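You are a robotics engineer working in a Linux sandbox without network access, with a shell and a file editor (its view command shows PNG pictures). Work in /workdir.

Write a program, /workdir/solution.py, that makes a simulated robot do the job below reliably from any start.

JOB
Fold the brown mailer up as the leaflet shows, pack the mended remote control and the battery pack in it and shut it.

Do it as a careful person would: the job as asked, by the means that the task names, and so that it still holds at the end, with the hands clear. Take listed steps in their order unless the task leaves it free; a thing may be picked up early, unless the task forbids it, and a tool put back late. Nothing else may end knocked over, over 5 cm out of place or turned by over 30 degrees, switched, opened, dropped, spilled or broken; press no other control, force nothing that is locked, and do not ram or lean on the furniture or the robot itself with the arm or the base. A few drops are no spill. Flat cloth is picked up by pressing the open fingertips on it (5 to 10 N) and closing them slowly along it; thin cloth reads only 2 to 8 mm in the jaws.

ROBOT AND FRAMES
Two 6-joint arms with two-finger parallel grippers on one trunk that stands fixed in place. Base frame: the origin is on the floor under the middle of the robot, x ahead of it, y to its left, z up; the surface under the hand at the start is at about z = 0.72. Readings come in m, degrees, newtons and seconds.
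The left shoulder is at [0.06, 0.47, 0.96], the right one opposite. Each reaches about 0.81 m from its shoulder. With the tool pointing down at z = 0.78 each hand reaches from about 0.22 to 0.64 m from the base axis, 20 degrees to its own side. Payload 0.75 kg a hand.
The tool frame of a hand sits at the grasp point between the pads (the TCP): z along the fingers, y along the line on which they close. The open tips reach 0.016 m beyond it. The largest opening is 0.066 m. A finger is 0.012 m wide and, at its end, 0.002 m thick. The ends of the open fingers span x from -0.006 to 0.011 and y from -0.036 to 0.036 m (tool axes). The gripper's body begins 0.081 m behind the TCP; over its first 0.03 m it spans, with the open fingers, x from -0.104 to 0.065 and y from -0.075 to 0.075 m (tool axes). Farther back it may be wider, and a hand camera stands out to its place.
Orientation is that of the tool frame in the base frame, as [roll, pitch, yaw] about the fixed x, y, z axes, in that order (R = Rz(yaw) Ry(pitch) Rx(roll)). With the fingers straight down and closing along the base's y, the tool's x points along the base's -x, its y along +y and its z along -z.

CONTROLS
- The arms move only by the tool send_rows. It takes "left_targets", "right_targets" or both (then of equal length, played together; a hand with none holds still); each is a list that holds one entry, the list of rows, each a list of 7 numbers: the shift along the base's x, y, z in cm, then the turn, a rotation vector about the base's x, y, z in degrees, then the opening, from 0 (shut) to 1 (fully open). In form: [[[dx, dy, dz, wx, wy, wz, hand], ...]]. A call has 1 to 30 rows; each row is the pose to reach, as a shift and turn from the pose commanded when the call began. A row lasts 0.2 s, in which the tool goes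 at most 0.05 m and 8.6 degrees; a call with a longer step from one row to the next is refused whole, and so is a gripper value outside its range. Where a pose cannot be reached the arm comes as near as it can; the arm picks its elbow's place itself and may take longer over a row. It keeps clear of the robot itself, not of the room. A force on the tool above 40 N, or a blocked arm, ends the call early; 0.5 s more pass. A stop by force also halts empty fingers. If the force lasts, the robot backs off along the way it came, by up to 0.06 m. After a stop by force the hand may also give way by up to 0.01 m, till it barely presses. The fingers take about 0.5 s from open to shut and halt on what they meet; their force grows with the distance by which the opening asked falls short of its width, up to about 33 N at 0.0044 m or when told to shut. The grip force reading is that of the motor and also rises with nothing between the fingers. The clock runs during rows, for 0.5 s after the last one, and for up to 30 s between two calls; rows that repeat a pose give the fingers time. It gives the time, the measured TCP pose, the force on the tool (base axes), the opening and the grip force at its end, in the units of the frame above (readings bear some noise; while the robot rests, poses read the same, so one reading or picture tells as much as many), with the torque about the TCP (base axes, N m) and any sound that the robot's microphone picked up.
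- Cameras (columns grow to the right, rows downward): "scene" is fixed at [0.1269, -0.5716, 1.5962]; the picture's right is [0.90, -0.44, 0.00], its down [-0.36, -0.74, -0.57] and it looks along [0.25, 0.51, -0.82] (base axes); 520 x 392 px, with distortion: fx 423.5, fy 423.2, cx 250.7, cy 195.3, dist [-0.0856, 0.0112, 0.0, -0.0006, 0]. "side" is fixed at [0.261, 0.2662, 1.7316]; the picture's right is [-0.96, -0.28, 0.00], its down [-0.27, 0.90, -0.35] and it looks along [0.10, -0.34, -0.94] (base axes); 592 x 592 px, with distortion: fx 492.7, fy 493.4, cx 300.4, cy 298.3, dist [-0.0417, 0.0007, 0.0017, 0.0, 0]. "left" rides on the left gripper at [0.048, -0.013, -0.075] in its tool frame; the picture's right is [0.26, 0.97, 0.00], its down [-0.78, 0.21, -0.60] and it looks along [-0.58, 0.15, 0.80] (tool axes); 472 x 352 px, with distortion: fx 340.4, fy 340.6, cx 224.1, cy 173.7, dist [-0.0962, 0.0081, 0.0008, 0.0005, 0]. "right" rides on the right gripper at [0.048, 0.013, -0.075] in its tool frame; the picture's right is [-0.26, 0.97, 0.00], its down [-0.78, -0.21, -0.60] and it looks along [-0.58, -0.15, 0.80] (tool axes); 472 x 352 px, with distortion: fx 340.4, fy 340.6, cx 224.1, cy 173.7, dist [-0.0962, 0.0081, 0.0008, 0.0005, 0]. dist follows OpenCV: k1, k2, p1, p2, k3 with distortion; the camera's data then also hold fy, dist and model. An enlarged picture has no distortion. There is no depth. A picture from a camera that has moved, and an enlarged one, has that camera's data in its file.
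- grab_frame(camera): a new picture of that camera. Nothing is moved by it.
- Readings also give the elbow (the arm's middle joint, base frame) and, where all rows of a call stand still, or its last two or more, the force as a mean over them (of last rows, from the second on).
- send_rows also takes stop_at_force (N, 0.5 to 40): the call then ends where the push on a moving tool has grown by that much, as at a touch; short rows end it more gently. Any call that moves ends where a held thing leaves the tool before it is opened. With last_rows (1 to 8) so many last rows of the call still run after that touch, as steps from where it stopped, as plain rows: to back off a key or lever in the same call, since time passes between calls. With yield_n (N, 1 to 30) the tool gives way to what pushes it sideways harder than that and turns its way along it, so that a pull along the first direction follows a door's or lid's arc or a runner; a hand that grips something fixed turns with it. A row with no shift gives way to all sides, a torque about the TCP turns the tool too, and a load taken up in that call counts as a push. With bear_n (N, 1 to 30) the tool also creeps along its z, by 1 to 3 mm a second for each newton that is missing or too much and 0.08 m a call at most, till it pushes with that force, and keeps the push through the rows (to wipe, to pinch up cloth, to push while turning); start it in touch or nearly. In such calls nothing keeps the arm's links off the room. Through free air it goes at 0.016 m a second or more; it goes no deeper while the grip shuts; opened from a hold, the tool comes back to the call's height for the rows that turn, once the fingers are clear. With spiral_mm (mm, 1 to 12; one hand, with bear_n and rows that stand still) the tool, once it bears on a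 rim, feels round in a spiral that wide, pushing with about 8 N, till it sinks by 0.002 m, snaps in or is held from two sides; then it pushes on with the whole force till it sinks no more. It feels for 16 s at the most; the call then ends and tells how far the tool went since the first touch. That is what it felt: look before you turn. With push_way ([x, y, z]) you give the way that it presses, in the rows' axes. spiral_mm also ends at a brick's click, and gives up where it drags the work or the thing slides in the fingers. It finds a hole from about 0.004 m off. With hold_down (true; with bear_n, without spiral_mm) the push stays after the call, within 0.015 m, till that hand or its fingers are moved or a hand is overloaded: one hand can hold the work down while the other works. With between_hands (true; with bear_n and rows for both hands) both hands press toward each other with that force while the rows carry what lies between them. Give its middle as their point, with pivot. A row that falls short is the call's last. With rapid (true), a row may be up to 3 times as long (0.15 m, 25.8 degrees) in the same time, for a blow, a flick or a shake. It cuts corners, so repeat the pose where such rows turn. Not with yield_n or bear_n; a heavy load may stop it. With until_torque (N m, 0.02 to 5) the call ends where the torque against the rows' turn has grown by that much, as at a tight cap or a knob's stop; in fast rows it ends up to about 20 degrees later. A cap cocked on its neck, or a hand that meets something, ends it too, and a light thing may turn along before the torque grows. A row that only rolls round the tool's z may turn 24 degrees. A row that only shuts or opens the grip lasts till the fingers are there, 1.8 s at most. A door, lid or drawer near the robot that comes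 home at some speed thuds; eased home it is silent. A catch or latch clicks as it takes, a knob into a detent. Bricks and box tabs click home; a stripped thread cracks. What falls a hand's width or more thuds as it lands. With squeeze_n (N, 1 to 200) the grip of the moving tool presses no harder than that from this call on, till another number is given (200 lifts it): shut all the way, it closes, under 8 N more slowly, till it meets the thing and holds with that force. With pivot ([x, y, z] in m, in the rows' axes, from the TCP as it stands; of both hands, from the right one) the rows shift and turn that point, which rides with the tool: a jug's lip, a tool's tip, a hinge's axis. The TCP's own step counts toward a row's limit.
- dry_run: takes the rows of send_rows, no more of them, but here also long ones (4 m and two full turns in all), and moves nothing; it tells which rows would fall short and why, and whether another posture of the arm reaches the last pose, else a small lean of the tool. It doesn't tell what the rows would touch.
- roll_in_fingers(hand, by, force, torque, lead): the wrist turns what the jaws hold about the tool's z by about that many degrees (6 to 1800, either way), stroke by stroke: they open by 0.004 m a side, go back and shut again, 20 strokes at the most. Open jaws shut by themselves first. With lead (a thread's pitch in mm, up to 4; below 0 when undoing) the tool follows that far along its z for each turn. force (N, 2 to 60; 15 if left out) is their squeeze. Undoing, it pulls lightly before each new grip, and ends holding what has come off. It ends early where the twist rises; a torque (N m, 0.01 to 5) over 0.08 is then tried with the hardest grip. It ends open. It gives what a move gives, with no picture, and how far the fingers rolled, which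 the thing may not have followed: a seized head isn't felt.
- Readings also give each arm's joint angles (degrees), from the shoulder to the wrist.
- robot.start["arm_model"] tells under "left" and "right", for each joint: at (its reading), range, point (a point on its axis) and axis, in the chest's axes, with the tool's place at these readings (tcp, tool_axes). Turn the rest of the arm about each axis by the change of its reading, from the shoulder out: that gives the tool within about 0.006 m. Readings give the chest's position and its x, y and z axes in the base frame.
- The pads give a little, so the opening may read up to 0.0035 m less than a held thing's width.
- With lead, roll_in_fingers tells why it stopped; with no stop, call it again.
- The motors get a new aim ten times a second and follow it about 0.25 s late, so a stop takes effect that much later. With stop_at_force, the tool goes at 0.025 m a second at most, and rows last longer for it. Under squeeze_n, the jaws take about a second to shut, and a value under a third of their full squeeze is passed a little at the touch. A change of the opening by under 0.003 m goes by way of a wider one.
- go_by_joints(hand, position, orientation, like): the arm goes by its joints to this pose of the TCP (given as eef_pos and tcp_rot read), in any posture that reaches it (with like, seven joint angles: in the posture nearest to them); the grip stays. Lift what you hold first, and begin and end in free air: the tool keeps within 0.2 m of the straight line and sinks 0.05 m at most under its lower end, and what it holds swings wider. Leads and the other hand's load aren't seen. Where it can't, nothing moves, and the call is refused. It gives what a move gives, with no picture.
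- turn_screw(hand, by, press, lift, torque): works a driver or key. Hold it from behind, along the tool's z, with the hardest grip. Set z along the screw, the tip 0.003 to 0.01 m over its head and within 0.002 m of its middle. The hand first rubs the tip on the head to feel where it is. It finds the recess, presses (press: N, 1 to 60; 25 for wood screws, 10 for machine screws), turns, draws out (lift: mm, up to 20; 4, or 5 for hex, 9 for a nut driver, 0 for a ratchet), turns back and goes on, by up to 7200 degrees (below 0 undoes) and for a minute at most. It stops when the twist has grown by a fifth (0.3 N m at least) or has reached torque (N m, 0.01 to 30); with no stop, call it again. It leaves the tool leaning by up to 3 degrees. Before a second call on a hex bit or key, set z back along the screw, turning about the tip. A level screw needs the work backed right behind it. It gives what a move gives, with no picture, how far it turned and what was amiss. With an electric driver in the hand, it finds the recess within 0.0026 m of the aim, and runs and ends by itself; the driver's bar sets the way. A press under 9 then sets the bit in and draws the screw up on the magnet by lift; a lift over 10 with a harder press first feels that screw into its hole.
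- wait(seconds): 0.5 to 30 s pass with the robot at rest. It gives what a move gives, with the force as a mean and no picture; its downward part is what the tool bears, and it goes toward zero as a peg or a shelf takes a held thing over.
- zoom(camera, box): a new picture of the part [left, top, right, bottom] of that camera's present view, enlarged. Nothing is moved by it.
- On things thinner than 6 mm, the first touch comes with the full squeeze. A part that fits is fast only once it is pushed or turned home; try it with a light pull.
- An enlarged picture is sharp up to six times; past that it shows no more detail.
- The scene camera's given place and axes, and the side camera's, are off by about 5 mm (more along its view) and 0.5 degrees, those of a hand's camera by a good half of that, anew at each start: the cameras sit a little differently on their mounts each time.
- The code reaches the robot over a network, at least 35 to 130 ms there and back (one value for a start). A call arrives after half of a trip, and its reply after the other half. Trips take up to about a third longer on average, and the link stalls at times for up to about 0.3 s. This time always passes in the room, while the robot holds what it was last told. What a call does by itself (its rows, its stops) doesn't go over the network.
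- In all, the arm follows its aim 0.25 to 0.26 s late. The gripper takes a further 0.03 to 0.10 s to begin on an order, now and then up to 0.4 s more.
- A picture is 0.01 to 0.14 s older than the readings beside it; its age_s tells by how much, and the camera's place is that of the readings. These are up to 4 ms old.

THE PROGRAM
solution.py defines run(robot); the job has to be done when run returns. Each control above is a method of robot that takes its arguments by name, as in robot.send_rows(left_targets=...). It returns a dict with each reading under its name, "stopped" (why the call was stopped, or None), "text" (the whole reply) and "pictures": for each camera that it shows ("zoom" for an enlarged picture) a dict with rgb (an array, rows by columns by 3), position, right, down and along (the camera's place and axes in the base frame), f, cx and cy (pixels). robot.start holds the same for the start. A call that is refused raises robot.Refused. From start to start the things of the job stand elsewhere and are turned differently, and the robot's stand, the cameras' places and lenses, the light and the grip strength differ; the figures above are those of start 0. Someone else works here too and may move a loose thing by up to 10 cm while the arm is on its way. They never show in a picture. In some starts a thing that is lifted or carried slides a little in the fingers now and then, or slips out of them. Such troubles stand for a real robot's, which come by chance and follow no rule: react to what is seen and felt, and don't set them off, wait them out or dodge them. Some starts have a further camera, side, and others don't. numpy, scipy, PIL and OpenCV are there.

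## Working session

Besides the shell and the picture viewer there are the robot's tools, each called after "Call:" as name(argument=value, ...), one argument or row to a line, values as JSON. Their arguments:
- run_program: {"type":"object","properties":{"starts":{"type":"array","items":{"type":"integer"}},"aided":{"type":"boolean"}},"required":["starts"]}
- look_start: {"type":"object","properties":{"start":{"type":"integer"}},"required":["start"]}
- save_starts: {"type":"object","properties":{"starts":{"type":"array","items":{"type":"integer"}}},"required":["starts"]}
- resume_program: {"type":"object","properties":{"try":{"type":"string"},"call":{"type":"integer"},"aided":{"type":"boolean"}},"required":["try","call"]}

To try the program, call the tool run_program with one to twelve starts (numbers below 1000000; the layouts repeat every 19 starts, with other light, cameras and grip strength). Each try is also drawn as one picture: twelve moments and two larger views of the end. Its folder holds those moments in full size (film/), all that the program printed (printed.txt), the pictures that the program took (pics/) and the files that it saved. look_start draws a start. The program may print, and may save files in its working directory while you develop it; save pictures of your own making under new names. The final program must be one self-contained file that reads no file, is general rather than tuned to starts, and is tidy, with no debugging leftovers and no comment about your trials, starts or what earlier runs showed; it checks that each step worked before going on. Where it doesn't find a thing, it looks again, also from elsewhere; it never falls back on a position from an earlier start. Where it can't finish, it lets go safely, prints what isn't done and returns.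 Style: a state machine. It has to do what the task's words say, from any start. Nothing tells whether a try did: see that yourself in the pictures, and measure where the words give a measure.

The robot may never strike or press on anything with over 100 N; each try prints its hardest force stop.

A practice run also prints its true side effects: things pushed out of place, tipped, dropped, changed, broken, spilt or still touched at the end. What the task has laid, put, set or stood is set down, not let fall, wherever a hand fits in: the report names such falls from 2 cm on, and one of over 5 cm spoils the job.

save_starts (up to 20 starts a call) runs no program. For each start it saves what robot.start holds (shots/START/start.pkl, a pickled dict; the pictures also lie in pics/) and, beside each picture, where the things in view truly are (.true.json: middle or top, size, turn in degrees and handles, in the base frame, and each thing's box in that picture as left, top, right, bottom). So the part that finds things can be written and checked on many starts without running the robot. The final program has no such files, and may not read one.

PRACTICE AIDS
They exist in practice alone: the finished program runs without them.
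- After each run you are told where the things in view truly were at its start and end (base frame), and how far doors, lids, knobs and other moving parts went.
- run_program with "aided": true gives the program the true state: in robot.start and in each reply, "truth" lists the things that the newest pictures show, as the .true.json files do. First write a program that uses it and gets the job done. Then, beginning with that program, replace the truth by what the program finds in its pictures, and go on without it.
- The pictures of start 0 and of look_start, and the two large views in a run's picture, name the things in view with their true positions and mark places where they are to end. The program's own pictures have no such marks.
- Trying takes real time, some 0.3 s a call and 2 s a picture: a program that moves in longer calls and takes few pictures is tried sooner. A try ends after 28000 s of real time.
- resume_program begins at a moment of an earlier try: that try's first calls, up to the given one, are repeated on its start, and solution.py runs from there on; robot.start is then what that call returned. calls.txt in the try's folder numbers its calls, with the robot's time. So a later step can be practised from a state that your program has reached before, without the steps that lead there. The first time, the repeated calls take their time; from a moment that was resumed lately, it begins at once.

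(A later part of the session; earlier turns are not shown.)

```bash
cd /workdir && cat src/e_hands.py
```

```text
# ---------------------------------------------------------------- what the hands do

FORCE_LIMIT = 37
LOOKOUTS = {"left": (vec(240, -20, 290), stance(0, 88, 0)), "right": (vec(230, -80, 290), stance(-18, 86, 0))}
LOW_LOOKOUTS = {"left": (vec(240, 0, 110), stance(0, 66, 0)), "right": (vec(220, -60, 110), stance(-20, 66, 0))}
SURVEY = [((210, -90, 140), (50, 100, 90)), ((250, 90, 150), (-10, 20, -135)), ((140, -110, 220), (50, 20, 135)),
          ((230, -100, 220), (-20, 30, 90)), ((210, 20, 130), (30, 30, 45)), ((160, 80, 120), (-10, 110, -90)),
          ((130, -100, 220), (-40, 60, -90))]
VANTAGES = [(460, -340, 180), (430, -470, 160), (450, -210, 180), (560, -420, 165), (590, -260, 190), (470, -50, 185),
            (570, 310, 0), (450, 440, 15), (450, 210, 0)]


class Hands:
    """The moves that fold the mailer. Each leaves the hands free and notes the angles that it should have made."""

    def __init__(self, robot):
        self.robot, self.body = robot, Body(robot)
        self.left, self.right = self.arms = self.body.left, self.body.right
        self.play, self.go = self.body.play, self.body.go
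        self.bench = Place(350, 0, -90)     # the middle of the room that both hands work in
        self.mailer = Mailer(*self.bench.state)
        self.last_seen, self.views = self.mailer.state.copy(), []

    def way(self, arm):
        return Stroke(arm, self.mailer)

    def other(self, arm):
        return self.left if arm is self.right else self.right

    def hand_for(self, y):
        return self.left if y > self.bench.state[1] + 20 else self.right

    def room(self, arm, point, axes):
        return arm.room(*self.way(arm).world(point, axes))

    def picture(self, arm=None):
        """A new picture from a hand's camera, or from the scene camera."""
        camera = arm.name if arm else "scene"
        return View(self.robot.grab_frame(camera=camera)["pictures"][camera], arm)

    def stand_back(self, *arms, lookouts=LOOKOUTS):
        self.play(*[Stroke(arm, self.bench).fly(*lookouts[arm.name], 1).stay(2) for arm in arms])
        for arm in arms:
            self.body.regain(arm)

    def look(self, *creases, arm=None, lookouts=LOOKOUTS):
        """See where the mailer is and how it is folded; the named creases may have changed much."""
        arms = [arm] if arm else self.arms
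        self.stand_back(*arms, lookouts=lookouts)
        views = [self.picture(arm) for arm in arms]
        expected = self.mailer.state.copy()
        if not measure(self.mailer, views, creases, self.last_seen):
            views.append(self.picture())
            self.mailer.state = expected.copy()
            search(self.mailer, views, grid(range(250, 501, 40), range(-200, 201, 40)), range(-170, 0, 20))
            if not measure(self.mailer, views, NAMES[1:], self.last_seen):
                self.mailer.state = expected
                raise Trouble("the mailer is not seen clearly")
        self.last_seen, self.views = self.mailer.state.copy(), views[:2]

    def survey(self):
        """Find the flat blank, and calibrate both arms by pictures of it from many sides."""
        self.mailer.state[3:] = 0
        for arm in self.arms:
            arm.offsets, arm.stand, arm.mount = np.zeros((3, 6))
        self.stand_back(*self.arms)
        scene = self.picture()
        search(self.mailer, [scene], grid(range(240, 441, 50), range(-150, 301, 50)), range(-180, 180, 20))
        self.bench.state[1] = np.clip(self.mailer.state[1] - 130, self.bench.state[1], 50)
        views = [self.picture(arm) for arm in self.arms]
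        for point, angles in SURVEY:
            self.play(*[Stroke(arm, self.bench).fly(vec(*point), stance(*angles)).stay(2) for arm in self.arms])
            views += [self.picture(arm) for arm in self.arms]
        spread = np.r_[15, 15, 2, [0.01] * (len(NAMES) - 1)]
        fit(self.mailer, views, spread, (0.3, 0.001), (45, 35, 25, 15, 8, 4, 2, 2), self.arms)
        return views

    def press(self, arm, point, force):
        """Set the fingertips down and press, less hard where the reading nears the robot's limit."""
        self.play(self.way(arm).move(point, step=4).move(push=-0.5 * force * Z))
        spare = 0.7 * (FORCE_LIMIT - np.linalg.norm(arm.force))
        self.play(self.way(arm).move(push=-min(force, 0.5 * force + spare) * Z))

    def hold(self, arm, point, axes, press, grip=0, meanwhile=()):
        """Hold the mailer down with the fingertips."""
        point = point + heel(axes) + CARD * Z
        self.go(self.way(arm).fly(point + 80 * Z, axes, grip).move(point + 8 * Z), *meanwhile, within=0.003)
        self.press(arm, point, press)

    def hold_side(self, arm, meanwhile=()):
        self.hold(arm, vec(154, 0, 0), stance(0, 46, 0), 18, 1, meanwhile)

    def hold_top(self, arm, meanwhile=()):
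        """Press on the top of a locked side wall, clear of the lid."""
        point = vec(93, -22, 69.3)
        self.go(self.way(arm).fly(point + vec(45, 0, 45), stance(0, 30, 0), 0.7).move(point + 8 * Z), *meanwhile)
        self.play(self.way(arm).move(point, step=4).move(push=-14 * Z))

    def lifting(self, arm):
        return self.way(arm).ease().shift(0, 0, 6).shift(20, 0, 80)

    def leaving(self, arm):
        return self.way(arm).ease().shift(2, 0, 6).shift(70, 0, 60)

    def clamp(self, arm, x, press):
        """Hold the tray by its front wall. The hand comes from the front, and so stays under a folded tuck flap."""
        point = on_wall(-1, self.mailer["front"] + 2, x, 46, 0)
        self.go(self.way(arm).fly(point + vec(45, -30, 70), stance(0, 58, 0), 0.45).move(point + vec(20, -22, 34))
                .move(point + vec(13, 0, 27)).stay().move(point))
        self.play(self.way(arm).move(grip=0).stay(2).move(push=-press * Z), squeeze_n=200)

    def unclamp(self, arm):
        self.play(self.way(arm).ease().shift(0, 0, 1, grip=0.5).stay(2).shift(12, 0, 27).shift(8, -22, 8)
                  .shift(15, -8, 30).shift(60, 0, 15))

    def slide(self, goal, side):
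        """Drag the mailer to a place and toward a turn, with a fingertip on each side."""
        way, (point, axes, press), flat = goal - self.mailer.state[:3], side, side is FLAT_SIDE
        way[2], out = np.clip(way[2], -40, 40), -unit(press)
        sledge = Place(*self.mailer.state[:2], goal[2] - way[2] / 2 if flat else self.mailer.state[2])
        self.go(*[Stroke(arm, sledge).fly(point + 25 * out + 30 * Z, axes, 0).move(point + 8 * out)
                  for arm in self.arms], within=0.002)
        strokes = [Stroke(arm, sledge).move(point, step=4).move(push=press).stay(2) for arm in self.arms]
        count = int(max(np.linalg.norm(way[:2]) / 10, abs(way[2]) / 3)) + 1
        for _ in range(count):
            sledge.state += way / count
            for stroke in strokes:
                stroke.move(point, axes, push=press + (2.8 if flat else 0.4) * unit(point - stroke.point))
            in_step(*strokes)
        self.play(*[stroke.stay(2).ease().shift(*6 * out).shift(40, 0, 60) for stroke in strokes])
        self.mailer.state[:3] += way

    def drag(self, goal):
        """Bring the flat blank in from afar under the fingertips of one hand."""
        arm = self.hand_for(self.mailer.state[1])
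        self.hold(arm, vec(0, 40, 0), stance(0, 88, 90), 6)
        shift = np.r_[goal[:2] - self.mailer.state[:2], 0] / 1000
        stroke = self.way(arm).to(push=2.6 * unit(shift) - 6 * Z).by(shift, step=0.01)
        self.play(stroke.stay(3).ease().shift(0, 0, 15).shift(20, 0, 80))
        self.mailer.state[:2] = goal[:2]

    def tow(self, goal):
        """Draw the tray to a place and turn by its front wall."""
        axes = stance(0, 58, 0)
        arm = max(self.arms, key=lambda arm: self.room(arm, on_wall(-1, 88, 20, 46, 0), axes))
        self.clamp(arm, 20, 1)
        stroke, way = self.way(arm), goal - self.mailer.state[:3]
        point, count = stroke.point, int(max(np.linalg.norm(way[:2]) / 10, abs(way[2]) / 3)) + 1
        for _ in range(count):
            self.mailer.state[:3] += way / count
            stroke.move(point, axes)
        self.play(stroke.stay(2))
        self.body.settle(arm, within=0.002)
        self.unclamp(arm)

    def nip(self, arm, pinch, tilt, press=24, meanwhile=()):
        """Set a pinch on the card and close it; tell the width that it holds."""
        point, axes = pinch.pose(tilt, 0, 66)
        self.go(self.way(arm).fly(point + 40 * Z, axes, 1).move(point + 7 * Z), *meanwhile, within=0.0007)
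        self.play(self.way(arm).move(point, step=4).move(push=-press * Z))
        self.play(self.way(arm).move(*pinch.pose(tilt, 0, 62), 60 / 66).stay()
                  .move(*pinch.pose(tilt, 0, 60), 45 / 66).stay(2), squeeze_n=14)
        return arm.opening * 1000

    def unnip(self, arm, pinch, tilt, angle, width):
        point, axes = pinch.pose(tilt, angle, width)
        across = axes[:, 1] * np.sign(axes[:, 1] @ pinch.across)
        stroke = self.way(arm).move(point - across * (33 - arm.opening * 500), axes, 1, -4 * Z).stay().ease()
        stroke.shift(*(10 * Z - 3 * pinch.across)).shift(*(50 * Z - 10 * pinch.across - 10 * X * pinch.askew))
        self.play(stroke, squeeze_n=200)

    def pinch_up(self, arm, pinch, tilt, top, squeezes):
        """Break a crease of the flat card, so that a finger fits under the panel beyond it."""
        width = self.nip(arm, pinch, tilt)
        if width < 54:
            return self.unnip(arm, pinch, tilt, 0, width)
        for angles, squeeze in zip(((1.5, 3.5, 6, 9, 14, 20, 26), np.linspace(32, top, 4)), squeezes):
            stroke = self.way(arm)
            for angle in angles:
                stroke.move(*pinch.pose(tilt, angle, width), degrees=8)
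            self.play(stroke, squeeze_n=squeeze)
        self.unnip(arm, pinch, tilt, top, width)

    def raise_back(self, tilt):
        """The left hand lifts the back a little; the right slips astride the flap and swings lid and back wall up."""
        left, right = self.arms
        point, axes, grip = lid_fork(5.5)
        ready = self.way(right).fly(point + vec(45, 0, 50), axes, grip).move(point + 34 * X)
        width = self.nip(left, BACK_PINCH, tilt, 22, [ready])
        lift = self.way(left)
        for angle in (2, 5, 8, 11):
            lift.move(*BACK_PINCH.pose(tilt, angle, width))
        under = self.way(right).stay(5).move(point, step=17)
        self.play(lift, under.move(*lid_fork(9), degrees=10).move(*lid_fork(13), degrees=10), squeeze_n=13)
        self.unnip(left, BACK_PINCH, tilt, 11, width)
        self.hold(left, vec(-25, max(-14, 300 - self.mailer.state[0]), -3), stance(10, 48, -90), 17)
        stroke = self.way(right)
        for angle in range(16, 101, 6):
            stroke.move(*lid_fork(angle), 1.5 * bending(angle, -10, 95) * wall_normal(1, angle), degrees=12)
        for angle in (90, 80, 70, 61, 52, 44):
            stroke.move(*lid_fork(angle), 1.2 * bending(angle, 44, 100) * wall_normal(1, angle), degrees=15)
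        self.play(stroke.shift(50, 0, 0, grip=0.6).shift(40, -10, 10))
        self.play(self.lifting(left).shift(130, 0, 20))
        self.mailer["back"], self.mailer["lid"] = 37, 3

    def fold_front(self):
        """Fold the front wall far over and keep it there a while, so that it springs back to upright."""
        left, right = self.arms
        start = max(10, self.mailer["front"])

        def bend(stroke, angles, rest, full):
            for angle in angles:
                s, c = sincos(angle)
                stroke.move(*front_fork(angle), 5.5 * bending(angle, rest, full) * wall_normal(-1, angle)
                            + 3 * max(0, c) * vec(0, c, -s))
            return stroke

        point, axes, grip = front_fork(start)
        point = np.maximum(point - 6 * Y, vec(-np.inf, -np.inf, 8))
        holder = stance(15, 58, 30)
        self.hold(left, vec(22, 0 if start < 40 else 28, 0), holder, 16, 0,
                  [self.way(right).fly(point + vec(60, 0, 60), axes, grip)])
        self.go(self.way(right).move(point), within=0.0015)
        stroke = self.way(right).move(*front_fork(start), 3 * Y)
        if start < 40:
            bend(stroke, np.linspace(start + 5, 100, 12), start, 45)
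            self.play(bend(stroke, (85, 70, 55), 48, 100).move(front_fork(48)[0] - 4 * Y, push=0 * Z))
            aside = vec(18, 28, 5.5)
            self.play(self.way(left).ease().shift(0, 0, 8).move(aside + 8 * Z).stay()
                      .move(aside, step=4).move(push=-15 * Z))
            stroke, start = self.way(right), 48
        self.play(bend(stroke, np.linspace(start, 150, 13), start, 100).move(push=vec(0, 2.9, -9.6)).stay(2))
        self.body.wait(9)
        stroke = bend(self.way(right), np.linspace(144, 90, 6), 88, 150)
        self.play(stroke.shift(0, -10, 0, push=0 * Z).shift(20, 0, 50).shift(80, 0, 30))
        self.play(self.lifting(left).move(vec(156, 0, 120)))
        self.mailer["front"] = 86

    def fold_back(self):
        """Swing the lid far over and keep it there a while, so that the back wall springs back to upright."""
        left, right = self.arms
        start = self.mailer["back"] + 0.6 * self.mailer["lid"]
        point, axes, _ = lid_fork(start)
        point = point - 4 * wall_normal(1, start)
        self.hold_side(left, [self.way(right).fly(vec(220, 100, 190), axes, 0.6)])
        self.go(self.way(right).move(point + 45 * X), within=0.0015)
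        swing = self.way(right).move(point, step=15)
        for angle in np.linspace(start + 8, 155, 15):
            swing.move(*lid_fork(angle), 1.7 * bending(angle, start, 110) * wall_normal(1, angle), degrees=15)
        self.play(swing)
        self.body.wait(14)
        swing = self.way(right)
        for angle in np.linspace(146, 90, 8):
            swing.move(*lid_fork(angle), 1.3 * bending(angle, 88, 150) * wall_normal(1, angle), degrees=15)
        self.play(swing.shift(50, 0, 0, grip=0.8).shift(70, 0, 0))
        self.play(self.lifting(left))
        self.mailer["back"], self.mailer["lid"] = 86, 6

    def overbend(self, arm, touch, push, start, top, seconds=7):
        """Push a flap far round, keep it there, and let it come back to a right angle."""
        stroke = self.way(arm)
        for angle in np.linspace(start, top, int((top - start) / 8) + 2):
            stroke.move(*touch(angle), push(angle, start), degrees=15)
        self.play(stroke)
        self.body.wait(seconds)
        stroke = self.way(arm)
        for angle in np.linspace(top - 12, 76, 6):
            stroke.move(*touch(angle), push(angle, 86), degrees=15)
        self.play(stroke.shift(35, 0, 15))

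    def fold_ear(self, arm, end):
        ear = ("back ear" if end > 0 else "front ear", -arm.side)
        start = np.clip(self.mailer[ear] - 6, -20, 68)
        point, axes, _ = ear_touch(end, start - 10)
        self.go(self.way(arm).fly(point + vec(50, 5 * end, 45), axes, 0).move(point + vec(25, 0, 4)).move(point),
                within=0.002)
        self.overbend(arm, partial(ear_touch, end), partial(ear_push, end), start, 147 + 2 * end)
        self.mailer[ear] = 88

    def right_front(self, arm):
        """Push the front wall just past upright, so that it rests nearer to it."""
        def astride(angle, width):
            s, c = sincos(angle)
            return on_wall(-1, angle, 25, 49, 1.5) + Y * (width / 2 - max(0, 12 * c / s)), stance(0, 58, 0), width / 66

        start = min(self.mailer["front"], 84)
        point, axes, grip = astride(start - 8, 44)
        self.go(self.way(arm).fly(point + vec(30, 0, 70), axes, grip).move(point), within=0.002)
        stroke = self.way(arm)
        for angle in np.linspace(start, 95, 6):
            stroke.move(*astride(angle, 30), 2 * Y)
        self.play(stroke.stay(12).move(*astride(75, 36), 0 * Z).shift(25, 0, 60).move(vec(170, -10, 110)))
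        self.mailer["front"] = 85

    def right_back(self, arm):
        """Push the back wall just past upright."""
        start = min(self.mailer["back"], 84)
        point, behind = on_wall(1, start - 6, 78, 42, 8), vec(200, 110, 75)
        self.go(self.way(arm).fly(behind, stance(26, 30, -80), 0).move(point + vec(50, 22, 15)).move(point),
                within=0.002)
        stroke = self.way(arm)
        for angle in np.linspace(start, 96, 4):
            stroke.move(on_wall(1, angle, 78, 42, 6), push=-2 * Y)
        self.play(stroke.stay(12).move(point, push=0 * Z).move(point + vec(50, 22, 15)).move(behind))
        self.mailer["back"] = 85

    def raise_side(self, arm):
        """Push a side wall up and over from beneath its rim."""
        x, z = SIDE_RAISE[0][:2]
        self.go(self.way(arm).fly(vec(x + 24, -6, z + 50), stance(-9, 46, 0), 0).move(vec(x + 14, -6, z + 0.5)))
        stroke = self.way(arm)
        for x, z, push_x, push_z in SIDE_RAISE:
            stroke.move(vec(x, -6, z), stance(-9, min(52, 45 + z / 4), 0), push=vec(push_x, 0, push_z), step=10)
        self.play(stroke)
        self.body.wait(4)
        self.play(self.way(arm).move(vec(72, -6, 88), push=0 * Z).move(vec(110, -6, 96)).move(vec(175, -6, 100)))
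        self.mailer["outer", -arm.side] = self.mailer["top", -arm.side] = 50

    def roll_side(self, arm):
        """Roll the inner wall over the ears and down between the jaws, and press its tabs home."""
        clicks = self.body.clicks
        sprung = sum(self.mailer[crease, -arm.side] for crease in SIDE_CREASES) > 120
        table = SIDE_REROLL if sprung else SIDE_ROLL
        point, axes, *_ = side_roll(table, 0)
        self.go(self.way(arm).fly(point + 40 * X, axes, 1))
        for first in (0, 0.5):
            stroke = self.way(arm)
            for share in np.linspace(first, first + 0.5, 21):
                stroke.move(*side_roll(table, share), step=14)
            self.play(stroke)
        self.play(self.way(arm).shift(0, 0, -0.5, grip=0).stay(3))
        point, axes, *_ = side_roll(table, 1)
        for squeeze, lean, push in SIDE_ROCKING:
            self.play(self.way(arm).move(point - 1.5 * Z, turn(Y, -lean) @ axes, push=-push * Z, degrees=4).stay(4),
                      squeeze_n=squeeze)
            if self.body.clicks >= clicks + 2:
                break
        self.play(self.way(arm).move(point - 4 * X, axes, 0.33, 0 * Z).stay().shift(-4, 0, 55, grip=0.5)
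                  .shift(50, 0, 30), squeeze_n=200)
        for crease, angle in zip(SIDE_CREASES, (90, 81, 98)):
            self.mailer[crease, -arm.side] = angle

    def press_side(self, arm):
        """Press on the top of a side wall whose tabs have not gone home."""
        self.hold(arm, vec(92, -18, 62), turn(X, 10) @ stance(0, 82, 0), 18)
        self.body.wait(1)
        self.play(self.lifting(arm))

    def inside(self, item):
        return (np.abs(self.mailer.within(item.solid() / 1000))[:, :2] < (95, 64)).all()

    def in_the_way(self, item):
        """Tell whether the last pictures show the item where the mailer is to be folded."""
        return any(spot(item, [view]) > 0.85
                   and abs(item.state[1] - self.bench.state[1]) < (270 if item.state[0] < 530 else 175)
                   for view in self.views)

    def find(self, item):
        """Look for an item from above, from one place after another."""
        for place in sorted(VANTAGES, key=lambda place: np.linalg.norm(place[:2] - item.state[:2] - (40, 0))):
            arm = self.hand_for(place[1])
            self.play(Stroke(arm, Place(*place)).fly(vec(20, 0, 285), stance(0, 60, 180), 1).stay(2))
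            if spot(item, [self.picture(arm)]) > (0.6 if self.inside(item) else 0.85):
                return
            self.stand_back(arm)
        raise Trouble("the %s is not seen" % item.name)

    def face(self, arm, item, grasp):
        """Of an item's two ends, count that one as its head from which the hand reaches it; tell how well it does."""
        usual, choices = near_turn(item.state[2], grasp.yaw), []
        for item.state[2], enough in ((usual, 8), (usual + 180, 6)):
            rooms = [arm.room(*Stroke(arm, item).world(point, grasp.axes)) for point in (grasp.point, grasp.lookout)]
            choices.append((min(enough, *rooms), item.state[2]))
        room, item.state[2] = max(choices)
        return room

    def pick(self, arm, item, grasp):
        """Look at an item closely and take it; tell whether it is in the hand."""
        for _ in range(3):
            self.face(arm, item, grasp)
            expected = item.state.copy()
            self.play(Stroke(arm, item).fly(grasp.lookout, grasp.axes, 1).stay(2))
            if spot(item, [self.picture(arm)]) < 0.85:
                item.state = expected
                return False
            item.state[2] = near_turn(item.state[2], expected[2])
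            if np.abs(item.state - expected).max() < 15:
                break
        self.go(Stroke(arm, item).move(grasp.point + (item.size[2] + 10) * Z, grasp.axes))
        views, expected = [self.picture(arm)], item.state.copy()
        climb(item, views, (0, 1, 2), (4, 2))
        still_there = item.showing(views, 0.3) > 0.7 and np.abs(item.state - expected).max() < 9
        item.state = expected
        if still_there:
            self.play(Stroke(arm, item).move(grasp.point, step=5).stay(), stop_at_force=12)
            self.play(Stroke(arm, item).move(grip=0).stay(2), squeeze_n=20)
            if abs(arm.opening * 1000 + 1 - item.size[grasp.across]) < 4:
                self.body.carrier = arm
                return True
        self.play(Stroke(arm, item).shift(0, 0, 1, grip=1).stay(2).shift(0, 0, 100), squeeze_n=200)
        return False

    def releasing(self, arm):
        """The start of a stroke that lets go of an item which has been set down."""
        self.body.carrier = None
        return self.way(arm).shift(0, 0, 0.5, grip=min(1, (arm.opening + 0.007) / FULL_OPENING), push=0 * Z).stay(2)

    def set_aside(self, arm, item, grasp, place):
        """Carry what the hand holds by its sides to a place on the table, low all the way, and set it down."""
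        point, axes = grasp.point, grasp.axes
        item.state[:] = place
        self.go(Stroke(arm, item).shift(0, 0, 20, step=10).fly(point + 20 * Z, axes), within=0.002)
        self.play(Stroke(arm, item).move(point, step=3).move(push=-2 * Z))
        self.play(self.releasing(arm).shift(0, 0, 80), squeeze_n=200)

    def put(self, arm, item, grasp, goal, above):
        """Carry what the hand holds into the tray, low all the way, and lower it to its goal from that far above."""
        point, axes, width = grasp.point + goal + 3.5 * Z, grasp.axes, arm.opening
        y = (point + above)[1] + 4
        beside = self.way(arm).shift(0, 0, 30, step=12).fly(vec(310, y, 40), axes).move(vec(245, y, 40))
        self.go(beside.move(vec(190, y, 88)).move(point + above + vec(0, -8, 10)).move(point + above))
        if abs(arm.opening - width) > 0.004:
            raise Slip("the %s has left the hand" % item.name)
        self.play(self.way(arm).move(point + 0.15 * above, step=10).move(point, step=3).move(push=-2 * Z))
        self.play(self.releasing(arm).move(point + above, step=12).shift(0, -15, 30).move(vec(170, -40, 150)),
                  squeeze_n=200)
        item.state[:] = *(self.mailer.origin * 1000 + self.mailer.axes @ goal)[:2], self.mailer.state[2]

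    def fold_flap(self, arm):
        """Take the tuck flap between the fingers and roll it over."""
        back, start = self.mailer["back"] + 0.65 * self.mailer["lid"], self.mailer["flap"]
        point, axes, grip = flap_fork(back, start, 0, 44)
        self.go(self.way(arm).fly(point + 90 * X, axes, grip).move(point))
        stroke = self.way(arm).move(*flap_fork(back, start, 8, 10)).move(*flap_fork(back, start, 24, 10), degrees=8)
        for angle in np.linspace(start + 8, 114, 14):
            stroke.move(*flap_fork(back, angle, 26, 10), degrees=9)
        self.play(stroke.stay(8))
        stroke = self.way(arm)
        for angle, lead, width in ((112, 22, 16), (100, 14, 22), (85, 7, 26), (70, 0, 30), (58, 0, 34)):
            stroke.move(*flap_fork(back, angle, lead, width), degrees=12)
        self.play(stroke.shift(70, 0, 0).shift(50, -10, 0))
        self.mailer["flap"] = 58

    def fold_wing(self, arm):
        """Push a lid wing in."""
        wing = ("wing", -arm.side)
        start = np.clip(self.mailer[wing] - 5, -40, 15)
        touch = partial(wing_touch, self.mailer["back"], self.mailer["lid"])
        point, axes, _ = touch(start - 12)
        self.go(self.way(arm).fly(point + vec(65, 12, 10), axes, 0).move(point), within=0.002)
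        self.overbend(arm, touch, wing_push, start, 136, 2)
        self.mailer[wing], self.mailer["lid"] = 72, 1

    def pinch_wing(self, arm):
        """Pinch a lid wing against the lid, so that it springs back to a little more than a right angle."""
        touch = partial(wing_pinch, self.mailer["lid"])
        point, axes, grip = touch(52)
        self.go(self.way(arm).fly(point + vec(45, -10, 5), axes, grip).move(point), within=0.002)
        self.overbend(arm, touch, wing_squeeze, 70, 158)
        self.play(self.way(arm).move(vec(210, 20, 160)))
        self.mailer["wing", -arm.side] = 93

    def lower_lid(self, arm, back, start, flap):
        """Curl the flap and bring it down behind the front wall; tell whether the lid came down freely."""
        stroke, curled, push = self.way(arm), max(36, start + 3), vec(0, 2.6, -3.2)
        for share in np.linspace(0, 1, 16):
            lid, curl = start + (curled - start) * share, np.interp(share, [0.2, 1], [flap, 118])
            stroke.move(*lid_span(np.interp(share, [0, 0.3], [back, 88]), lid, curl),
                        min(1, 3 * share) * (push - vec(0, 3.5, 2) * (1 - share)), degrees=8)
        self.play(stroke)
        for lids in np.linspace(curled, 70, 12).reshape(3, -1):
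            push[1] = np.clip(push[1] - 0.15 * (stroke.miss[1] + 2), 0, 5)
            stroke = self.way(arm)
            for lid in lids:
                stroke.move(*lid_span(88, lid, np.interp(lid, [62, 70], [118, 113])), push, degrees=8)
            self.play(stroke)
            if stroke.miss[2] > 9:
                return False
        stroke = self.way(arm)
        for lid, width in ((71, 38), (73, 50), (75, 66), (78, 66)):
            stroke.move(*lid_span(88, lid, width=width), -4 * Z, degrees=8)
        self.play(stroke)
        return stroke.miss[2] < 9

    def shut_lid(self):
        """Bring the lid down with one finger while the other tucks the flap in, and press it home."""
        holder, arm = self.arms if self.mailer.state[2] > self.bench.state[2] else self.arms[::-1]
        back, start, flap = (self.mailer[crease] for crease in ("back", "lid", "flap"))
        point, axes, _ = lid_span(back, start, flap)
        point = point - 12 * wall_normal(1, back + start + flap / 2)
        self.hold_top(holder, [self.way(arm).fly(point + vec(145, 12, 10), axes, 1)])
        self.go(self.way(arm).move(point), within=0.0015)
        if not self.lower_lid(arm, back, start, flap):
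            self.play(self.way(arm).shift(6, 0, 14, push=0 * Z).shift(10, 0, 12, grip=1)
                      .shift(30, 10, 40).shift(90, 0, 20))
            self.mailer["back"], self.mailer["lid"], self.mailer["flap"] = 90, 30, 70
            return self.play(self.leaving(holder))
        self.play(self.leaving(holder))
        stroke = self.way(arm)
        for lid in np.linspace(81, 91, 4):
            stroke.move(*lid_span(89, lid), -np.interp(lid, [76, 90], [5, 10]) * Z)
        self.play(stroke.stay(2).move(push=-13 * Z).stay(2))
        self.body.wait(8)
        self.play(self.way(arm).ease().shift(10, -8, 25).shift(80, 0, 60))
        for crease in ("back", "lid", "flap", ("wing", 1), ("wing", -1)):
            self.mailer[crease] = 90

    def set_down(self):
        """Lower what a hand still carries until it rests on something."""
        arm, self.body.carrier = self.body.carrier, None
        self.play(Way(arm).stay(4))
        way = Way(arm)
        if arm.opening > 0.01:
            with suppress(Trouble):
                self.play(way.by((TABLE + 0.008 - way.tip[2]) * Z, step=0.005), stop_at_force=12)

    def let_go(self):
        """Loosen both hands and draw them back the way the fingers point."""
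        if self.body.carrier:
            self.set_down()
        for arm in self.arms:
            way = Way(arm).to(push=np.zeros(3)).by(0.001 * Z, grip=min(1, arm.opening / FULL_OPENING + 0.25)).stay(2)
            if way.tip[2] < TABLE + 0.27:
                way.by(-0.06 * way.R[:, 2]).by(vec(0, 0.04 * arm.side, 0.04))
            self.play(way, squeeze_n=200)
```

```bash
cd /workdir && cat src/c_move.py
```

```text
# ---------------------------------------------------------------- strokes
# Poses are those of the right hand in the mailer's frame (mm, degrees, newtons).
# "end" is 1 for the back wall and -1 for the front wall.

def vec(*values):
    return np.array(values, float)


def sincos(degrees):
    return np.sin(np.radians(degrees)), np.cos(np.radians(degrees))


def near_turn(yaw, wanted):
    """The same turn of a thing with two like ends, counted from the end that is nearer to the wanted turn."""
    return wanted + (yaw - wanted + 90) % 180 - 90


def stance(bearing, elevation, roll):
    """Axes of the hand.

    The wrist lies at that bearing (0 to the right, 90 toward the lid) and elevation from the fingertips.
    With roll 0 the large camera is on top, with roll 90 toward the lid.
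    """
    return turn(Z, bearing) @ turn(Y, -elevation) @ turn(X, -roll) @ tool_axes(-X, -Y)


class Stroke(Way):
    """A way given in the mailer's frame for the right hand; the left hand takes its mirror image."""

    def __init__(self, arm, mailer):
        super().__init__(arm)
        self.mailer = mailer

    @property
    def frame(self):
        return self.mailer.axes @ np.diag([-self.arm.side, 1.0, 1.0])

    @property
    def point(self):
        return (self.tip - self.mailer.origin) @ self.frame * 1000

    @property
    def miss(self):
        return self.arm.miss() @ self.frame * 1000

    def world(self, point, axes):
        tip = self.tip if point is None else self.mailer.origin + self.frame @ point / 1000
        return tip, self.R if axes is None else self.frame @ axes @ np.diag([1.0, -self.arm.side, 1.0])

    def move(self, point=None, axes=None, grip=None, push=None, step=25.0, degrees=6.0):
        push = None if push is None else self.frame @ push
        return self.to(*self.world(point, axes), grip, push, step / 1000, degrees)

    def shift(self, x, y, z, **more):
        return self.move(self.point + vec(x, y, z), **more)

    def fly(self, point, axes, grip=None):
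        return self.swing(*self.world(point, axes), grip)

    def ease(self):
        """Stop pushing."""
        return self.move(push=np.zeros(3))


def in_step(*strokes):
    """Let the shorter strokes wait for the longest."""
    count = max(len(stroke.rows) for stroke in strokes)
    for stroke in strokes:
        stroke.stay(count - len(stroke.rows))


def bending(angle, rest, full):
    """The share of its full resistance that a crease puts up at this angle."""
    return np.clip((angle - rest) / max(14, full - rest), 0, 1)


def heel(axes):
    """How far the lower corner of a fingertip lies below its middle."""
    return 5 * abs(axes[2, 0]) * Z


def on_wall(end, angle, x, reach, off):
    """A point that far from the crease of the front or back wall, off its outer side."""
    s, c = sincos(angle)
    return vec(x, end * (WALL_Y + reach * c + off * s), CARD / 2 + reach * s - off * c)


def wall_normal(end, angle):
    s, c = sincos(angle)
    return vec(0, -end * s, c)


def on_side(outer, top, inner, reach, off):
    """A point on the inner side wall, off its outer side."""
    s, c = sincos(np.cumsum([outer, top, inner]))
    lengths = vec(TOP_X - SIDE_X, INNER_X - TOP_X, reach)
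    return vec(SIDE_X + lengths @ c + off * s[2], 0, CARD / 2 + lengths @ s - off * c[2])


def on_lid(back, lid, x, along, flap=0, beyond=0, off=0):
    """A point along the lid, or beyond it on the tuck flap, off the outer side."""
    s, c = sincos(np.cumsum([back, lid, flap]))
    lengths = vec(LID_Y - WALL_Y, along, beyond)
    return vec(x, WALL_Y + lengths @ c + off * s[2], CARD / 2 + lengths @ s - off * c[2])


class Pinch:
    """One finger presses the flat card down; the other takes the rim beyond a crease and lifts it."""

    def __init__(self, anchor, bearing, axes, hinge, crease, askew=False):
        self.anchor, self.across, self.axes = anchor, turn(Z, bearing) @ Y, axes
        self.hinge, self.crease, self.askew = vec(*hinge, CARD / 2), crease, askew

    def pose(self, tilt, angle, width):
        lean = turn(np.cross(Z, self.across), tilt)
        across, axes = lean @ self.across, lean @ self.axes
        rim = self.anchor - across * (width + 3) + self.askew * 5 * np.cross(self.across, Z)
        lifted = self.hinge + turn(self.crease, angle) @ (rim - self.hinge)
        T = turn(self.crease, angle / 2 if self.askew else angle)
        foot = self.anchor + heel(T @ axes)
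        T = spin(np.cross(unit(T @ (rim - self.anchor)), unit(lifted - (foot if self.askew else self.anchor)))) @ T
        T = turn(T @ Z, self.askew * np.interp(angle, [0, 6, 35, 50], [0, 2, 2, 0.6])) @ T
        closing = np.linalg.norm(rim - self.anchor) - np.linalg.norm(lifted - self.anchor)
        return foot - T @ across * (width + 2 - closing) / 2, T @ axes


SIDE_PINCH = Pinch(vec(154, -4.7, CARD), 33, stance(33, 90, 180), (TOP_X, 0), -Y, askew=True)
BACK_PINCH = Pinch(vec(100.6, 54.05, CARD), 176, stance(-4, 92, 0), (0, WALL_Y), X)
FRONT_PINCH = Pinch(vec(70, -56.5, CARD), 0, stance(0, 80, 0), (0, -WALL_Y), -X)


def lid_fork(angle):
    """Half-open jaws astride the side of the tuck flap, while the back wall stands at this angle."""
    elevation = np.interp(angle, [6, 12, 25, 40, 60, 80, 100, 120, 140, 160], [35, 26, 15, 8, 5, 0, 0, -8, -14, -23])
    axes = turn(X, angle) @ stance(np.interp(angle, [25, 60], [-8, 0]), elevation,
                                   np.interp(angle, [60, 120, 176], [-90, -75, -90]))
    width = np.interp(angle, [6, 14], [40, 28])
    across = axes[:, 1] * np.sign(axes[:, 1] @ wall_normal(1, angle))
    under = on_wall(1, angle, 62, 193, 2 + max(0, 20 * np.tan(np.radians(elevation - 5))))
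    return under + across * width / 2, axes, width / 66


def front_fork(angle):
    """Half-open jaws astride the top of the front wall, the outer finger against it."""
    width = np.interp(angle, [20, 35, 50], [66, 40, 26])
    outside = on_wall(-1, angle, 25, 61, 1.5) + vec(0, 1, -12) if angle < 90 else on_wall(-1, angle, 25, 49, 1.5)
    return outside + Y * width / 2, stance(0, 58, 0), width / 66


def ear_touch(end, angle):
    """Shut fingers against the outside of an ear."""
    (s, c), off = sincos(angle), np.interp(angle, [0, 60, 125, 160], [9, 5, 5, 7])
    knots = [0, 45, 90, 125, 160]
    if end > 0:
        axes = stance(np.interp(angle, knots, [16, 9, 0, -8, -10]), np.interp(angle, knots, [40, 44, 47, 47, 47]), -90)
    else:
        axes = stance(np.interp(angle, knots, [-8, -8, 0, 2, 10]), np.interp(angle, knots, [40, 42, 44, 44, 38]),
                      np.interp(angle, [0, 90], [-35, -90]))
    return vec(EAR_X + 43 * c + off * s, end * (WALL_Y - 43 * s + off * c), 13), axes, 0


def ear_push(end, angle, rest):
    return 2.1 * bending(angle, rest, rest if rest < 80 else 142) * vec(*sincos(angle), 0) * [-1, -end, 0]


def wing_touch(back, lid, angle):
    """Shut fingers against the outside of a lid wing; the back wall and the lid give way a little."""
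    (s, c), off = sincos(angle), np.interp(angle, [0, 60, 125, 160], [7, 5, 5, 7])
    back = np.interp(angle, [-10, 5, 70, 120], [back, 91, 91, 87])
    lid = np.interp(angle, [-10, 15, 35, 60, 100, 140], [lid, 10, 10, 7, 2, -2])
    point = on_lid(back, lid, WING_X + 39 * c + off * s, 60, off=off * c - 39 * s)
    return point, stance(np.interp(angle, [0, 60, 145], [26, 10, -8]), 15, -100), 0


def wing_push(angle, rest):
    force = np.interp(angle, [rest - 5, rest + 12, rest + 35, rest + 60], [0, 5.9, 5.9, 4.1]) if rest < 30 else \
        4.1 * bending(angle, rest, 145)
    return -force * vec(*sincos(angle), np.interp(angle, [40, 90], [0.45, 0]))


def wing_pinch(lid, angle):
    """One finger against the outside of a lid wing; the other closes on the lid once the wing is past upright."""
    (s, c), off = sincos(angle), np.interp(angle, [60, 90, 130], [4, 2, 1.5])
    finger = on_lid(88, lid, WING_X + 36 * c + off * s, 64, off=off * c - 36 * s)
    width = np.interp(angle, [88, 120], [56, 1.5 + 36 * s - off * c])
    axes = turn(X, min(lid, 9) - 2) @ stance(0, 15, 0)
    return finger - axes[:, 1] * width / 2, axes, width / 66


def wing_squeeze(angle, rest):
    s, c = sincos(angle)
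    return -4.4 * bending(angle, rest, 140) * vec(s, max(0, c), 0.2 * s)


def flap_fork(back, angle, lead, width):
    """Narrow jaws astride the side of the tuck flap, rolled ahead of it by lead."""
    return (on_lid(back, 0, 67, 114, angle, 17),
            turn(X, back + angle) @ turn(Z, 21) @ turn(X, lead) @ stance(0, 0, -90), width / 66)


def lid_span(back, lid, flap=None, width=66):
    """One finger on the outside of the lid; the other on the tuck flap or else that far ahead, above the front wall."""
    on_top = on_lid(back, lid, 15, 82, off=2)
    span = turn(X, 196) @ Y * width if flap is None else on_lid(back, lid, 15, 114, flap, 31, 2) - on_top
    axes = turn(X, np.degrees(np.arctan2(-span[2], -span[1]))) @ stance(0, np.interp(lid, [0, 40], [27, 38]), 180)
    return on_top + span / 2, axes, min(np.linalg.norm(span) / 66, 1)


# To slide the mailer by a side wall, flat or locked: the fingertips' place, the hand's axes and its push.
FLAT_SIDE = vec(128, 10, 4.5), stance(4, 60, 0), -7 * Z
LOCKED_SIDE = vec(103, 0, 30), stance(0, 42, 0), -4 * X

# Shut fingers under the inner side wall: x, z, and the push along x and z.
SIDE_RAISE = [(220, 5, -1, 0), (211, 17, -2.5, 1), (196, 31, -2.5, 1), (174, 43, -2.5, 1), (160, 63, -2.5, 1.5),
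              (143, 77, -2, 0.7), (126, 84, -1.6, 0), (97, 88, -1.6, -0.3), (78, 86.5, -1.5, -1), (64, 81, -1.2, -2),
              (56, 70, -1, -2.6)]

# The side wall rolled down between the jaws: its three creases, the inner finger's reach along the inner wall,
# the hand's elevation and roll, the x of the outer finger, and the push along x and z.
SIDE_ROLL = np.array([
    (48, 42, 3, 33, 72, -83, 200, -0.5, 0), (68, 48, 3, 33, 72, -90, 200, -1.2, -0.3),
    (84, 58, 4, 33, 72, -90, 200, -1.6, -1), (88, 70, 5, 33, 72, -90, 200, -1.6, -2),
    (89, 81, 8, 33, 72, -90, 200, -1.2, -3), (90, 90, 11, 35, 72, -90, 115, -1, -3),
    (90, 97, 20, 42, 78, -90, 104, -2, -4), (90, 98, 38, 48, 87, -90, 101, -2, -4),
    (90, 98, 58, 50, 95, -90, 100.2, -2, -3), (90, 88, 83, 50, 92.5, -90, 100, -2, -1),
    (90, 78, 102, 50, 89, -90, 99.7, -2, -1)])
# The same for a wall that has been rolled in and has sprung out again: the outer finger sets it upright first.
SIDE_REROLL = np.array([
    (52, 55, 42, 28, 66, -61, 200, 0, 0), (52, 55, 61, 48, 60, -61, 133, 0, -1),
    (70, 55, 46, 47, 60, -61, 116, -3, 0), (90, 55, 30, 43, 62, -63, 101, -3.5, 0),
    (90, 60, 50, 45, 75, -76, 101, -3, -2.5), (90, 72, 64, 48, 85, -85, 100.5, -2, -3.5),
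    (90, 86, 70, 50, 94, -90, 100.2, -2, -3), *SIDE_ROLL[9:]])
# To work the tabs home, the jaws rock inward on the wall and slide down it by turns: squeeze, lean and push.
SIDE_ROCKING = [(7, 0, 9), (16, 7, 15), (7, 0, 12), (20, 8, 18), (8, 0, 14)]


def side_roll(table, share):
    """Pose, grip and push at that share of the way through one of these tables."""
    *creases, reach, elevation, roll, outer_x, push_x, push_z = (
        np.interp(share, np.linspace(0, 1, len(table)), column) for column in table.T)
    finger = on_side(*creases, reach, np.interp(sum(creases), [100, 180, 270], [3.5, 2.5, 1.5])) - 6 * Y
    (s, c), slant = sincos(elevation), -sincos(roll)[0]
    width, lean = min(66 * slant, (outer_x - finger[0]) / s), np.interp(finger[0], [90, 130], [8, 4])
    axes = turn(X, lean) @ stance(lean - 8, elevation, roll)
    return finger + vec(s, 0, -c) * width / 2, axes, width / slant / 66, vec(push_x, 0, push_z)


class Grasp:
    """The hand takes an item with these axes, across that side of it, counting the item's turn from near yaw."""

    def __init__(self, yaw, axes, across):
        self.yaw, self.axes, self.across = yaw, axes, across
        self.point, self.lookout = 4 * Z + heel(axes), 16 * Z + axes @ vec(90, 0, -145)


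BY_THE_SIDES = Grasp(0, stance(0, 76, 180), 1)
BY_THE_ENDS = Grasp(90, turn(X, 25) @ stance(0, 90, -90), 0)
FROM_AFAR = [Grasp(0, stance(askew, 64, 180), 1) for askew in (0, 9, -9)]
```

```bash
cd /workdir && cat src/a_base.py | sed -n 95,384p
```

```text
class Arm:
    """One arm: its kinematics, their calibration and its friction."""

    def __init__(self, name, reply):
        self.name = name
        self.side = 1 if name == "left" else -1
        self.signs = np.array([-1, 1, 1, -1, 1, -1]) if name == "left" else np.ones(6)
        self.shoulder = np.array([0.06, 0.47 * self.side, 0.96])
        self.offsets, self.stand, self.mount = np.zeros((3, 6))
        self.leaning = np.zeros(6)      # which way each joint last moved
        self.trim = np.zeros(6)         # correction learnt from the readings
        self.push = np.zeros(3)
        self.grip = 1.0
        self.lost = True                # the commanded pose is known only roughly
        self.read(reply)
        self.goal = self.q.copy()
        self.aim = self.chain(self.q)[:2]
        axes, place = camera_pose(reply["pictures"][name])
        self.eye = self.axes.T @ axes, self.axes.T @ (place - self.tcp) - TIP       # the camera, from the fingertips

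    def read(self, reply):
        name = self.name
        rough = np.radians(reply[name + "_joint angles"])[[0, 1, 3, 4, 5, 6]] * self.signs
        self.tcp = np.array(reply[name + "_eef_pos"], float)
        self.axes = Rotation.from_euler("xyz", reply[name + "_tcp_rot"], degrees=True).as_matrix()
        fine = self.solve(self.tcp, self.axes, rough)
        self.q = fine if fine is not None and np.abs(fine - rough).max() < 0.02 else rough
        self.opening = reply[name + "_opening"]
        self.force = np.array(reply[name + "_wrist_force"], float)

    def chain(self, q):
        """TCP, tool axes, and a point and the axis of each joint."""
        waist = rot_z(q[0])
        upper = waist @ rot_y(q[1])
        fore = upper @ rot_y(q[2])
        rolled = fore @ rot_z(q[3])
        R = rolled @ rot_y(q[4]) @ rot_z(q[5])
        elbow = self.shoulder + upper @ UPPER_ARM
        wrist = elbow + fore[:, 2] * FOREARM
        points = np.array([self.shoulder, self.shoulder, elbow, wrist, wrist, wrist])
        axes = np.array([Z, waist[:, 1], waist[:, 1], fore[:, 2], rolled[:, 1], R[:, 2]])
        return wrist + R[:, 2] * HAND_LENGTH, R, points, axes

    def solve(self, tcp, R, near=None):
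        """Joint angles for a TCP pose, or None where it is out of reach."""
        w = tcp - R[:, 2] * HAND_LENGTH - self.shoulder
        upper, kink = np.linalg.norm(UPPER_ARM), np.arctan2(UPPER_ARM[0], UPPER_ARM[2])
        c = (w @ w - upper ** 2 - FOREARM ** 2) / (2 * upper * FOREARM)
        if abs(c) > 1:
            return None
        bend = np.arccos(c)
        lift = np.arctan2(np.hypot(w[0], w[1]), w[2]) - np.arctan2(FOREARM * np.sin(bend), upper + FOREARM * c)
        waist = np.arctan2(w[1], w[0])
        M = (rot_z(waist) @ rot_y(lift + bend)).T @ R
        q = np.array([waist, lift - kink, bend + kink, np.arctan2(M[1, 2], M[0, 2]),
                      np.arccos(np.clip(M[2, 2], -1, 1)), np.arctan2(M[2, 1], -M[2, 0])])
        if near is not None:
            other = np.r_[q[:3], wrap(q[3] + np.pi), -q[4], wrap(q[5] + np.pi)]
            if np.abs(other - near).sum() < np.abs(q - near).sum():
                return other
        return q

    def pose(self, q=None):
        """True place of the fingertips and true tool axes."""
        tcp, R = self.chain((self.q if q is None else q) + self.offsets)[:2]
        tilt = spin(self.stand[3:])
        return self.shoulder + self.stand[:3] + tilt @ (tcp + R @ TIP - self.shoulder), tilt @ R

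    def joints_for(self, tip, R):
        """Readings at which the fingertips truly have this pose, or None."""
        tilt = spin(self.stand[3:]).T
        q = self.solve(self.shoulder + tilt @ (tip - R @ TIP - self.shoulder - self.stand[:3]), tilt @ R)
        return None if q is None else q - self.offsets

    def room(self, tip, R):
        """Degrees left to the nearest joint limit or to the stretched wrist, or millimetres to the trunk."""
        q = self.joints_for(tip, R)
        if q is None:
            return -90.0
        return min(np.degrees(min((q - JOINT_LOW).min(), (JOINT_HIGH - q).min(), q[4] - 0.1, q[2] - 0.35)),
                   ((tip + HAND_CORNERS @ R.T)[:, ::2] - TRUNK_EDGE).max(1).min() * 1000)

    def weight(self, q):
        """Torque of the arm's own weight on each joint."""
        _, R, points, axes = self.chain(q)
        elbow, wrist = points[2], points[3]
        torque = np.zeros(6)
        for mass, centre, n in ((0.97, 0.3 * self.shoulder + 0.7 * elbow, 2), (0.85, 0.6 * elbow + 0.4 * wrist, 3),
                                (0.45, 0.25 * elbow + 0.75 * wrist, 4), (0.72, wrist + R @ [-0.01, 0, 0.1], 6)):
            arm = centre - points[:n]
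            torque[:n] += 9.81 * mass * (arm[:, 0] * axes[:n, 1] - arm[:, 1] * axes[:n, 0])
        return torque

    def jacobian(self, q):
        tcp, R, points, axes = self.chain(q)
        return np.cross(axes, tcp + R @ TIP - points).T

    def command(self, q, push):
        """TCP pose to ask for, so that the arm comes to rest at q and pushes with this force."""
        load, effort = self.weight(q), self.jacobian(q).T @ push
        self.leaning = np.clip(self.leaning + (q - self.goal) / np.radians(0.15), -1, 1)
        self.goal, self.push = q, push
        self.slack = SLACK + SLACK_PER_LOAD * np.abs(load - effort)
        return self.chain(q - SAG * load + self.slack * self.leaning + self.trim + effort / STIFFNESS)[:2]

    def miss(self):
        """Where the fingertips are, from where they were to go."""
        return self.pose()[0] - self.pose(self.goal)[0]

    def correct(self):
        """Trim the command by what the joints fell short."""
        short = self.goal - self.q
        wrong = np.abs(short) > np.radians([0.07, 0.07, 0.08, 0.25, 0.2, 0.5])
        back = wrong & (short * self.leaning < 0)
        self.leaning = np.where(back, np.sign(short), self.leaning)
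        self.trim += np.where(wrong, short, 0) - 0.6 * back * self.slack * np.sign(short)
        self.trim = np.clip(self.trim, -0.025, 0.025)


class Way:
    """Rows for one hand, built piece by piece from where it was last sent."""

    def __init__(self, arm):
        self.arm = arm
        self.q, self.grip, self.push = arm.goal, arm.grip, arm.push
        self.tip, self.R = arm.pose(arm.goal)
        self.rows = []

    def add(self, q):
        if q is None or (q < JOINT_LOW).any() or (q > JOINT_HIGH).any() or np.abs(q - self.q).max() > 1.0:
            raise Trouble("the %s arm cannot reach there" % self.arm.name)
        (first, before), (last, after) = self.arm.chain(self.q)[:2], self.arm.chain(q)[:2]
        n = int(max(np.linalg.norm(last - first) / 0.09, np.linalg.norm(log_turn(after @ before.T)) / 0.33)) + 1
        self.rows += [(self.q + (q - self.q) * (k + 1) / n, self.grip, self.push) for k in range(n)]
        self.q = q

    def to(self, tip=None, R=None, grip=None, push=None, step=0.025, degrees=6.0):
        """Go straight to a pose of the fingertips."""
        tip = self.tip if tip is None else np.asarray(tip, float)
        R = self.R if R is None else R
        start, end = self.push, self.push if push is None else np.asarray(push, float)
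        self.grip = self.grip if grip is None else grip
        about = log_turn(R @ self.R.T)
        n = int(max(np.linalg.norm(tip - self.tip) / step, np.degrees(np.linalg.norm(about)) / degrees) + 0.999) or 1
        for s in np.arange(1, n + 1) / n:
            self.push = start + (end - start) * s
            self.add(self.arm.joints_for(self.tip + (tip - self.tip) * s, spin(about * s) @ self.R))
        self.tip, self.R = tip, R
        return self

    def by(self, shift, **more):
        return self.to(self.tip + shift, **more)

    def stay(self, rows=1):
        for _ in range(rows):
            self.add(self.q)
        return self

    def swing(self, tip, R, grip=None):
        """Go to a pose through free air, the fingertips straight, the wrist by its joints."""
        tip = np.asarray(tip, float)
        first, last = self.q, self.arm.joints_for(tip, R)
        if last is None:
            raise Trouble("the %s arm cannot reach there" % self.arm.name)
        self.grip = self.grip if grip is None else grip
        n = int(max(np.linalg.norm(tip - self.tip) / 0.06, np.abs(last - first).max() / 0.24) + 2)
        for s in np.arange(1, n + 1) / n:
            s = 0.5 * s + 0.25 * (1 - np.cos(np.pi * s))
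            q = first + (last - first) * s
            for _ in range(3):
                error = self.tip + (tip - self.tip) * s - self.arm.pose(q)[0]
                q[:3] += np.linalg.lstsq(self.arm.jacobian(q)[:, :3], error, rcond=1e-2)[0]
            self.add(q)
        self.tip, self.R = tip, R
        return self


class Body:
    """Both arms, and the calls that move them."""

    def __init__(self, robot):
        self.robot = robot
        self.arms = {name: Arm(name, robot.start) for name in HANDS}
        self.left, self.right = self.arms["left"], self.arms["right"]
        self.reply = robot.start
        self.clicks, self.carrier = 0, None

    def take(self, reply):
        self.reply = reply
        for arm in self.arms.values():
            arm.read(reply)
        self.clicks += reply["text"].lower().count("click")

    def steer(self, arm, tcp, R):
        """Command a pose outright, so that the commanded pose is known exactly afterwards."""
        like = np.insert(np.degrees(arm.goal * arm.signs), 2, 0.0)
        angles = Rotation.from_matrix(R).as_euler("xyz", degrees=True)
        for _ in range(3):
            self.take(self.robot.go_by_joints(hand=arm.name, position=tcp.tolist(), orientation=angles.tolist(),
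                                              like=like.tolist()))
            if not self.reply["stopped"]:
                arm.aim, arm.lost = (tcp, R), False
                return
            self.halted()
        raise Trouble(self.reply["stopped"])

    def halted(self):
        """After a stop the robot commands both hands to where they are."""
        for arm in self.arms.values():
            arm.aim, arm.lost = (arm.tcp, arm.axes), True

    def regain(self, arm):
        """Make sure of the commanded pose of a hand that stands in free air."""
        if arm.lost or np.linalg.norm(arm.miss()) > 0.008:
            arm.trim[:] = 0
            self.steer(arm, *arm.command(arm.goal, np.zeros(3)))

    def send(self, ways, first, **options):
        """Send up to 30 rows in one call; tell how many of them ran."""
        targets, aims, long_rows = {}, {}, False
        for way in ways:
            arm, rows = way.arm, []
            before = arm.aim
            for q, grip, push in way.rows[first:first + 30]:
                tcp, R = arm.command(q, push)
                rows.append([*((tcp - arm.aim[0]) * 100), *np.degrees(log_turn(R @ arm.aim[1].T)), grip])
                long_rows |= np.linalg.norm(tcp - before[0]) > 0.049
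                long_rows |= np.linalg.norm(log_turn(R @ before[1].T)) > 0.148
                before, arm.grip = (tcp, R), grip
            targets[arm.name + "_targets"] = [np.array(rows).tolist()]
            aims[arm] = before
        if long_rows:
            targets["rapid"] = True
        self.take(self.robot.send_rows(**targets, **options))
        for arm, aim in aims.items():
            arm.aim = aim
        stop = self.reply["stopped"] or ""
        if not stop and "out of reach" not in self.reply["text"]:
            return len(rows)
        row = re.search(r"row (\d+)", stop)
        done = int(row.group(1)) if row else len(rows)
        for way in ways:
            way.arm.goal, way.arm.grip, way.arm.push = way.rows[first + done - 1]
        self.resume(aims, stop)
        return done

    def resume(self, moving, stop):
        """Take the hands up again after a call that was cut short."""
        harmless = "left the tool" in stop or not stop
        if stop:
            self.halted()
        for arm in moving:
            self.steer(arm, *(arm.command(arm.goal, arm.push) if harmless else arm.command(arm.q, np.zeros(3))))
        if not harmless:
            raise Trouble(stop)
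        for arm in self.arms.values():
            if arm.lost:
                self.play(Way(arm).stay())
        if stop and self.carrier:
            raise Slip(stop)

    def play(self, *ways, **options):
        """Send the rows of one or two hands."""
        count, first = max(len(way.rows) for way in ways), 0
        for way in ways:
            way.stay(count - len(way.rows))
        while first < count:
            first += self.send(ways, first, **options)

    def settle(self, *arms, within=0.001, tries=3):
        """Bring hands that stand in free air closely to where they were sent."""
        for _ in range(tries):
            off = [arm for arm in arms if np.linalg.norm(arm.miss()) > within]
            if not off:
                return
            for arm in off:
                arm.correct()
            self.play(*[Way(arm).stay() for arm in off])

    def go(self, *ways, within=0.001):
        """Play rows that end in free air, and settle there."""
        for way in ways:
            way.arm.trim *= 0.5
        self.play(*ways)
        self.settle(*[way.arm for way in ways], within=within)

    def wait(self, seconds):
        self.take(self.robot.wait(seconds=seconds))
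```

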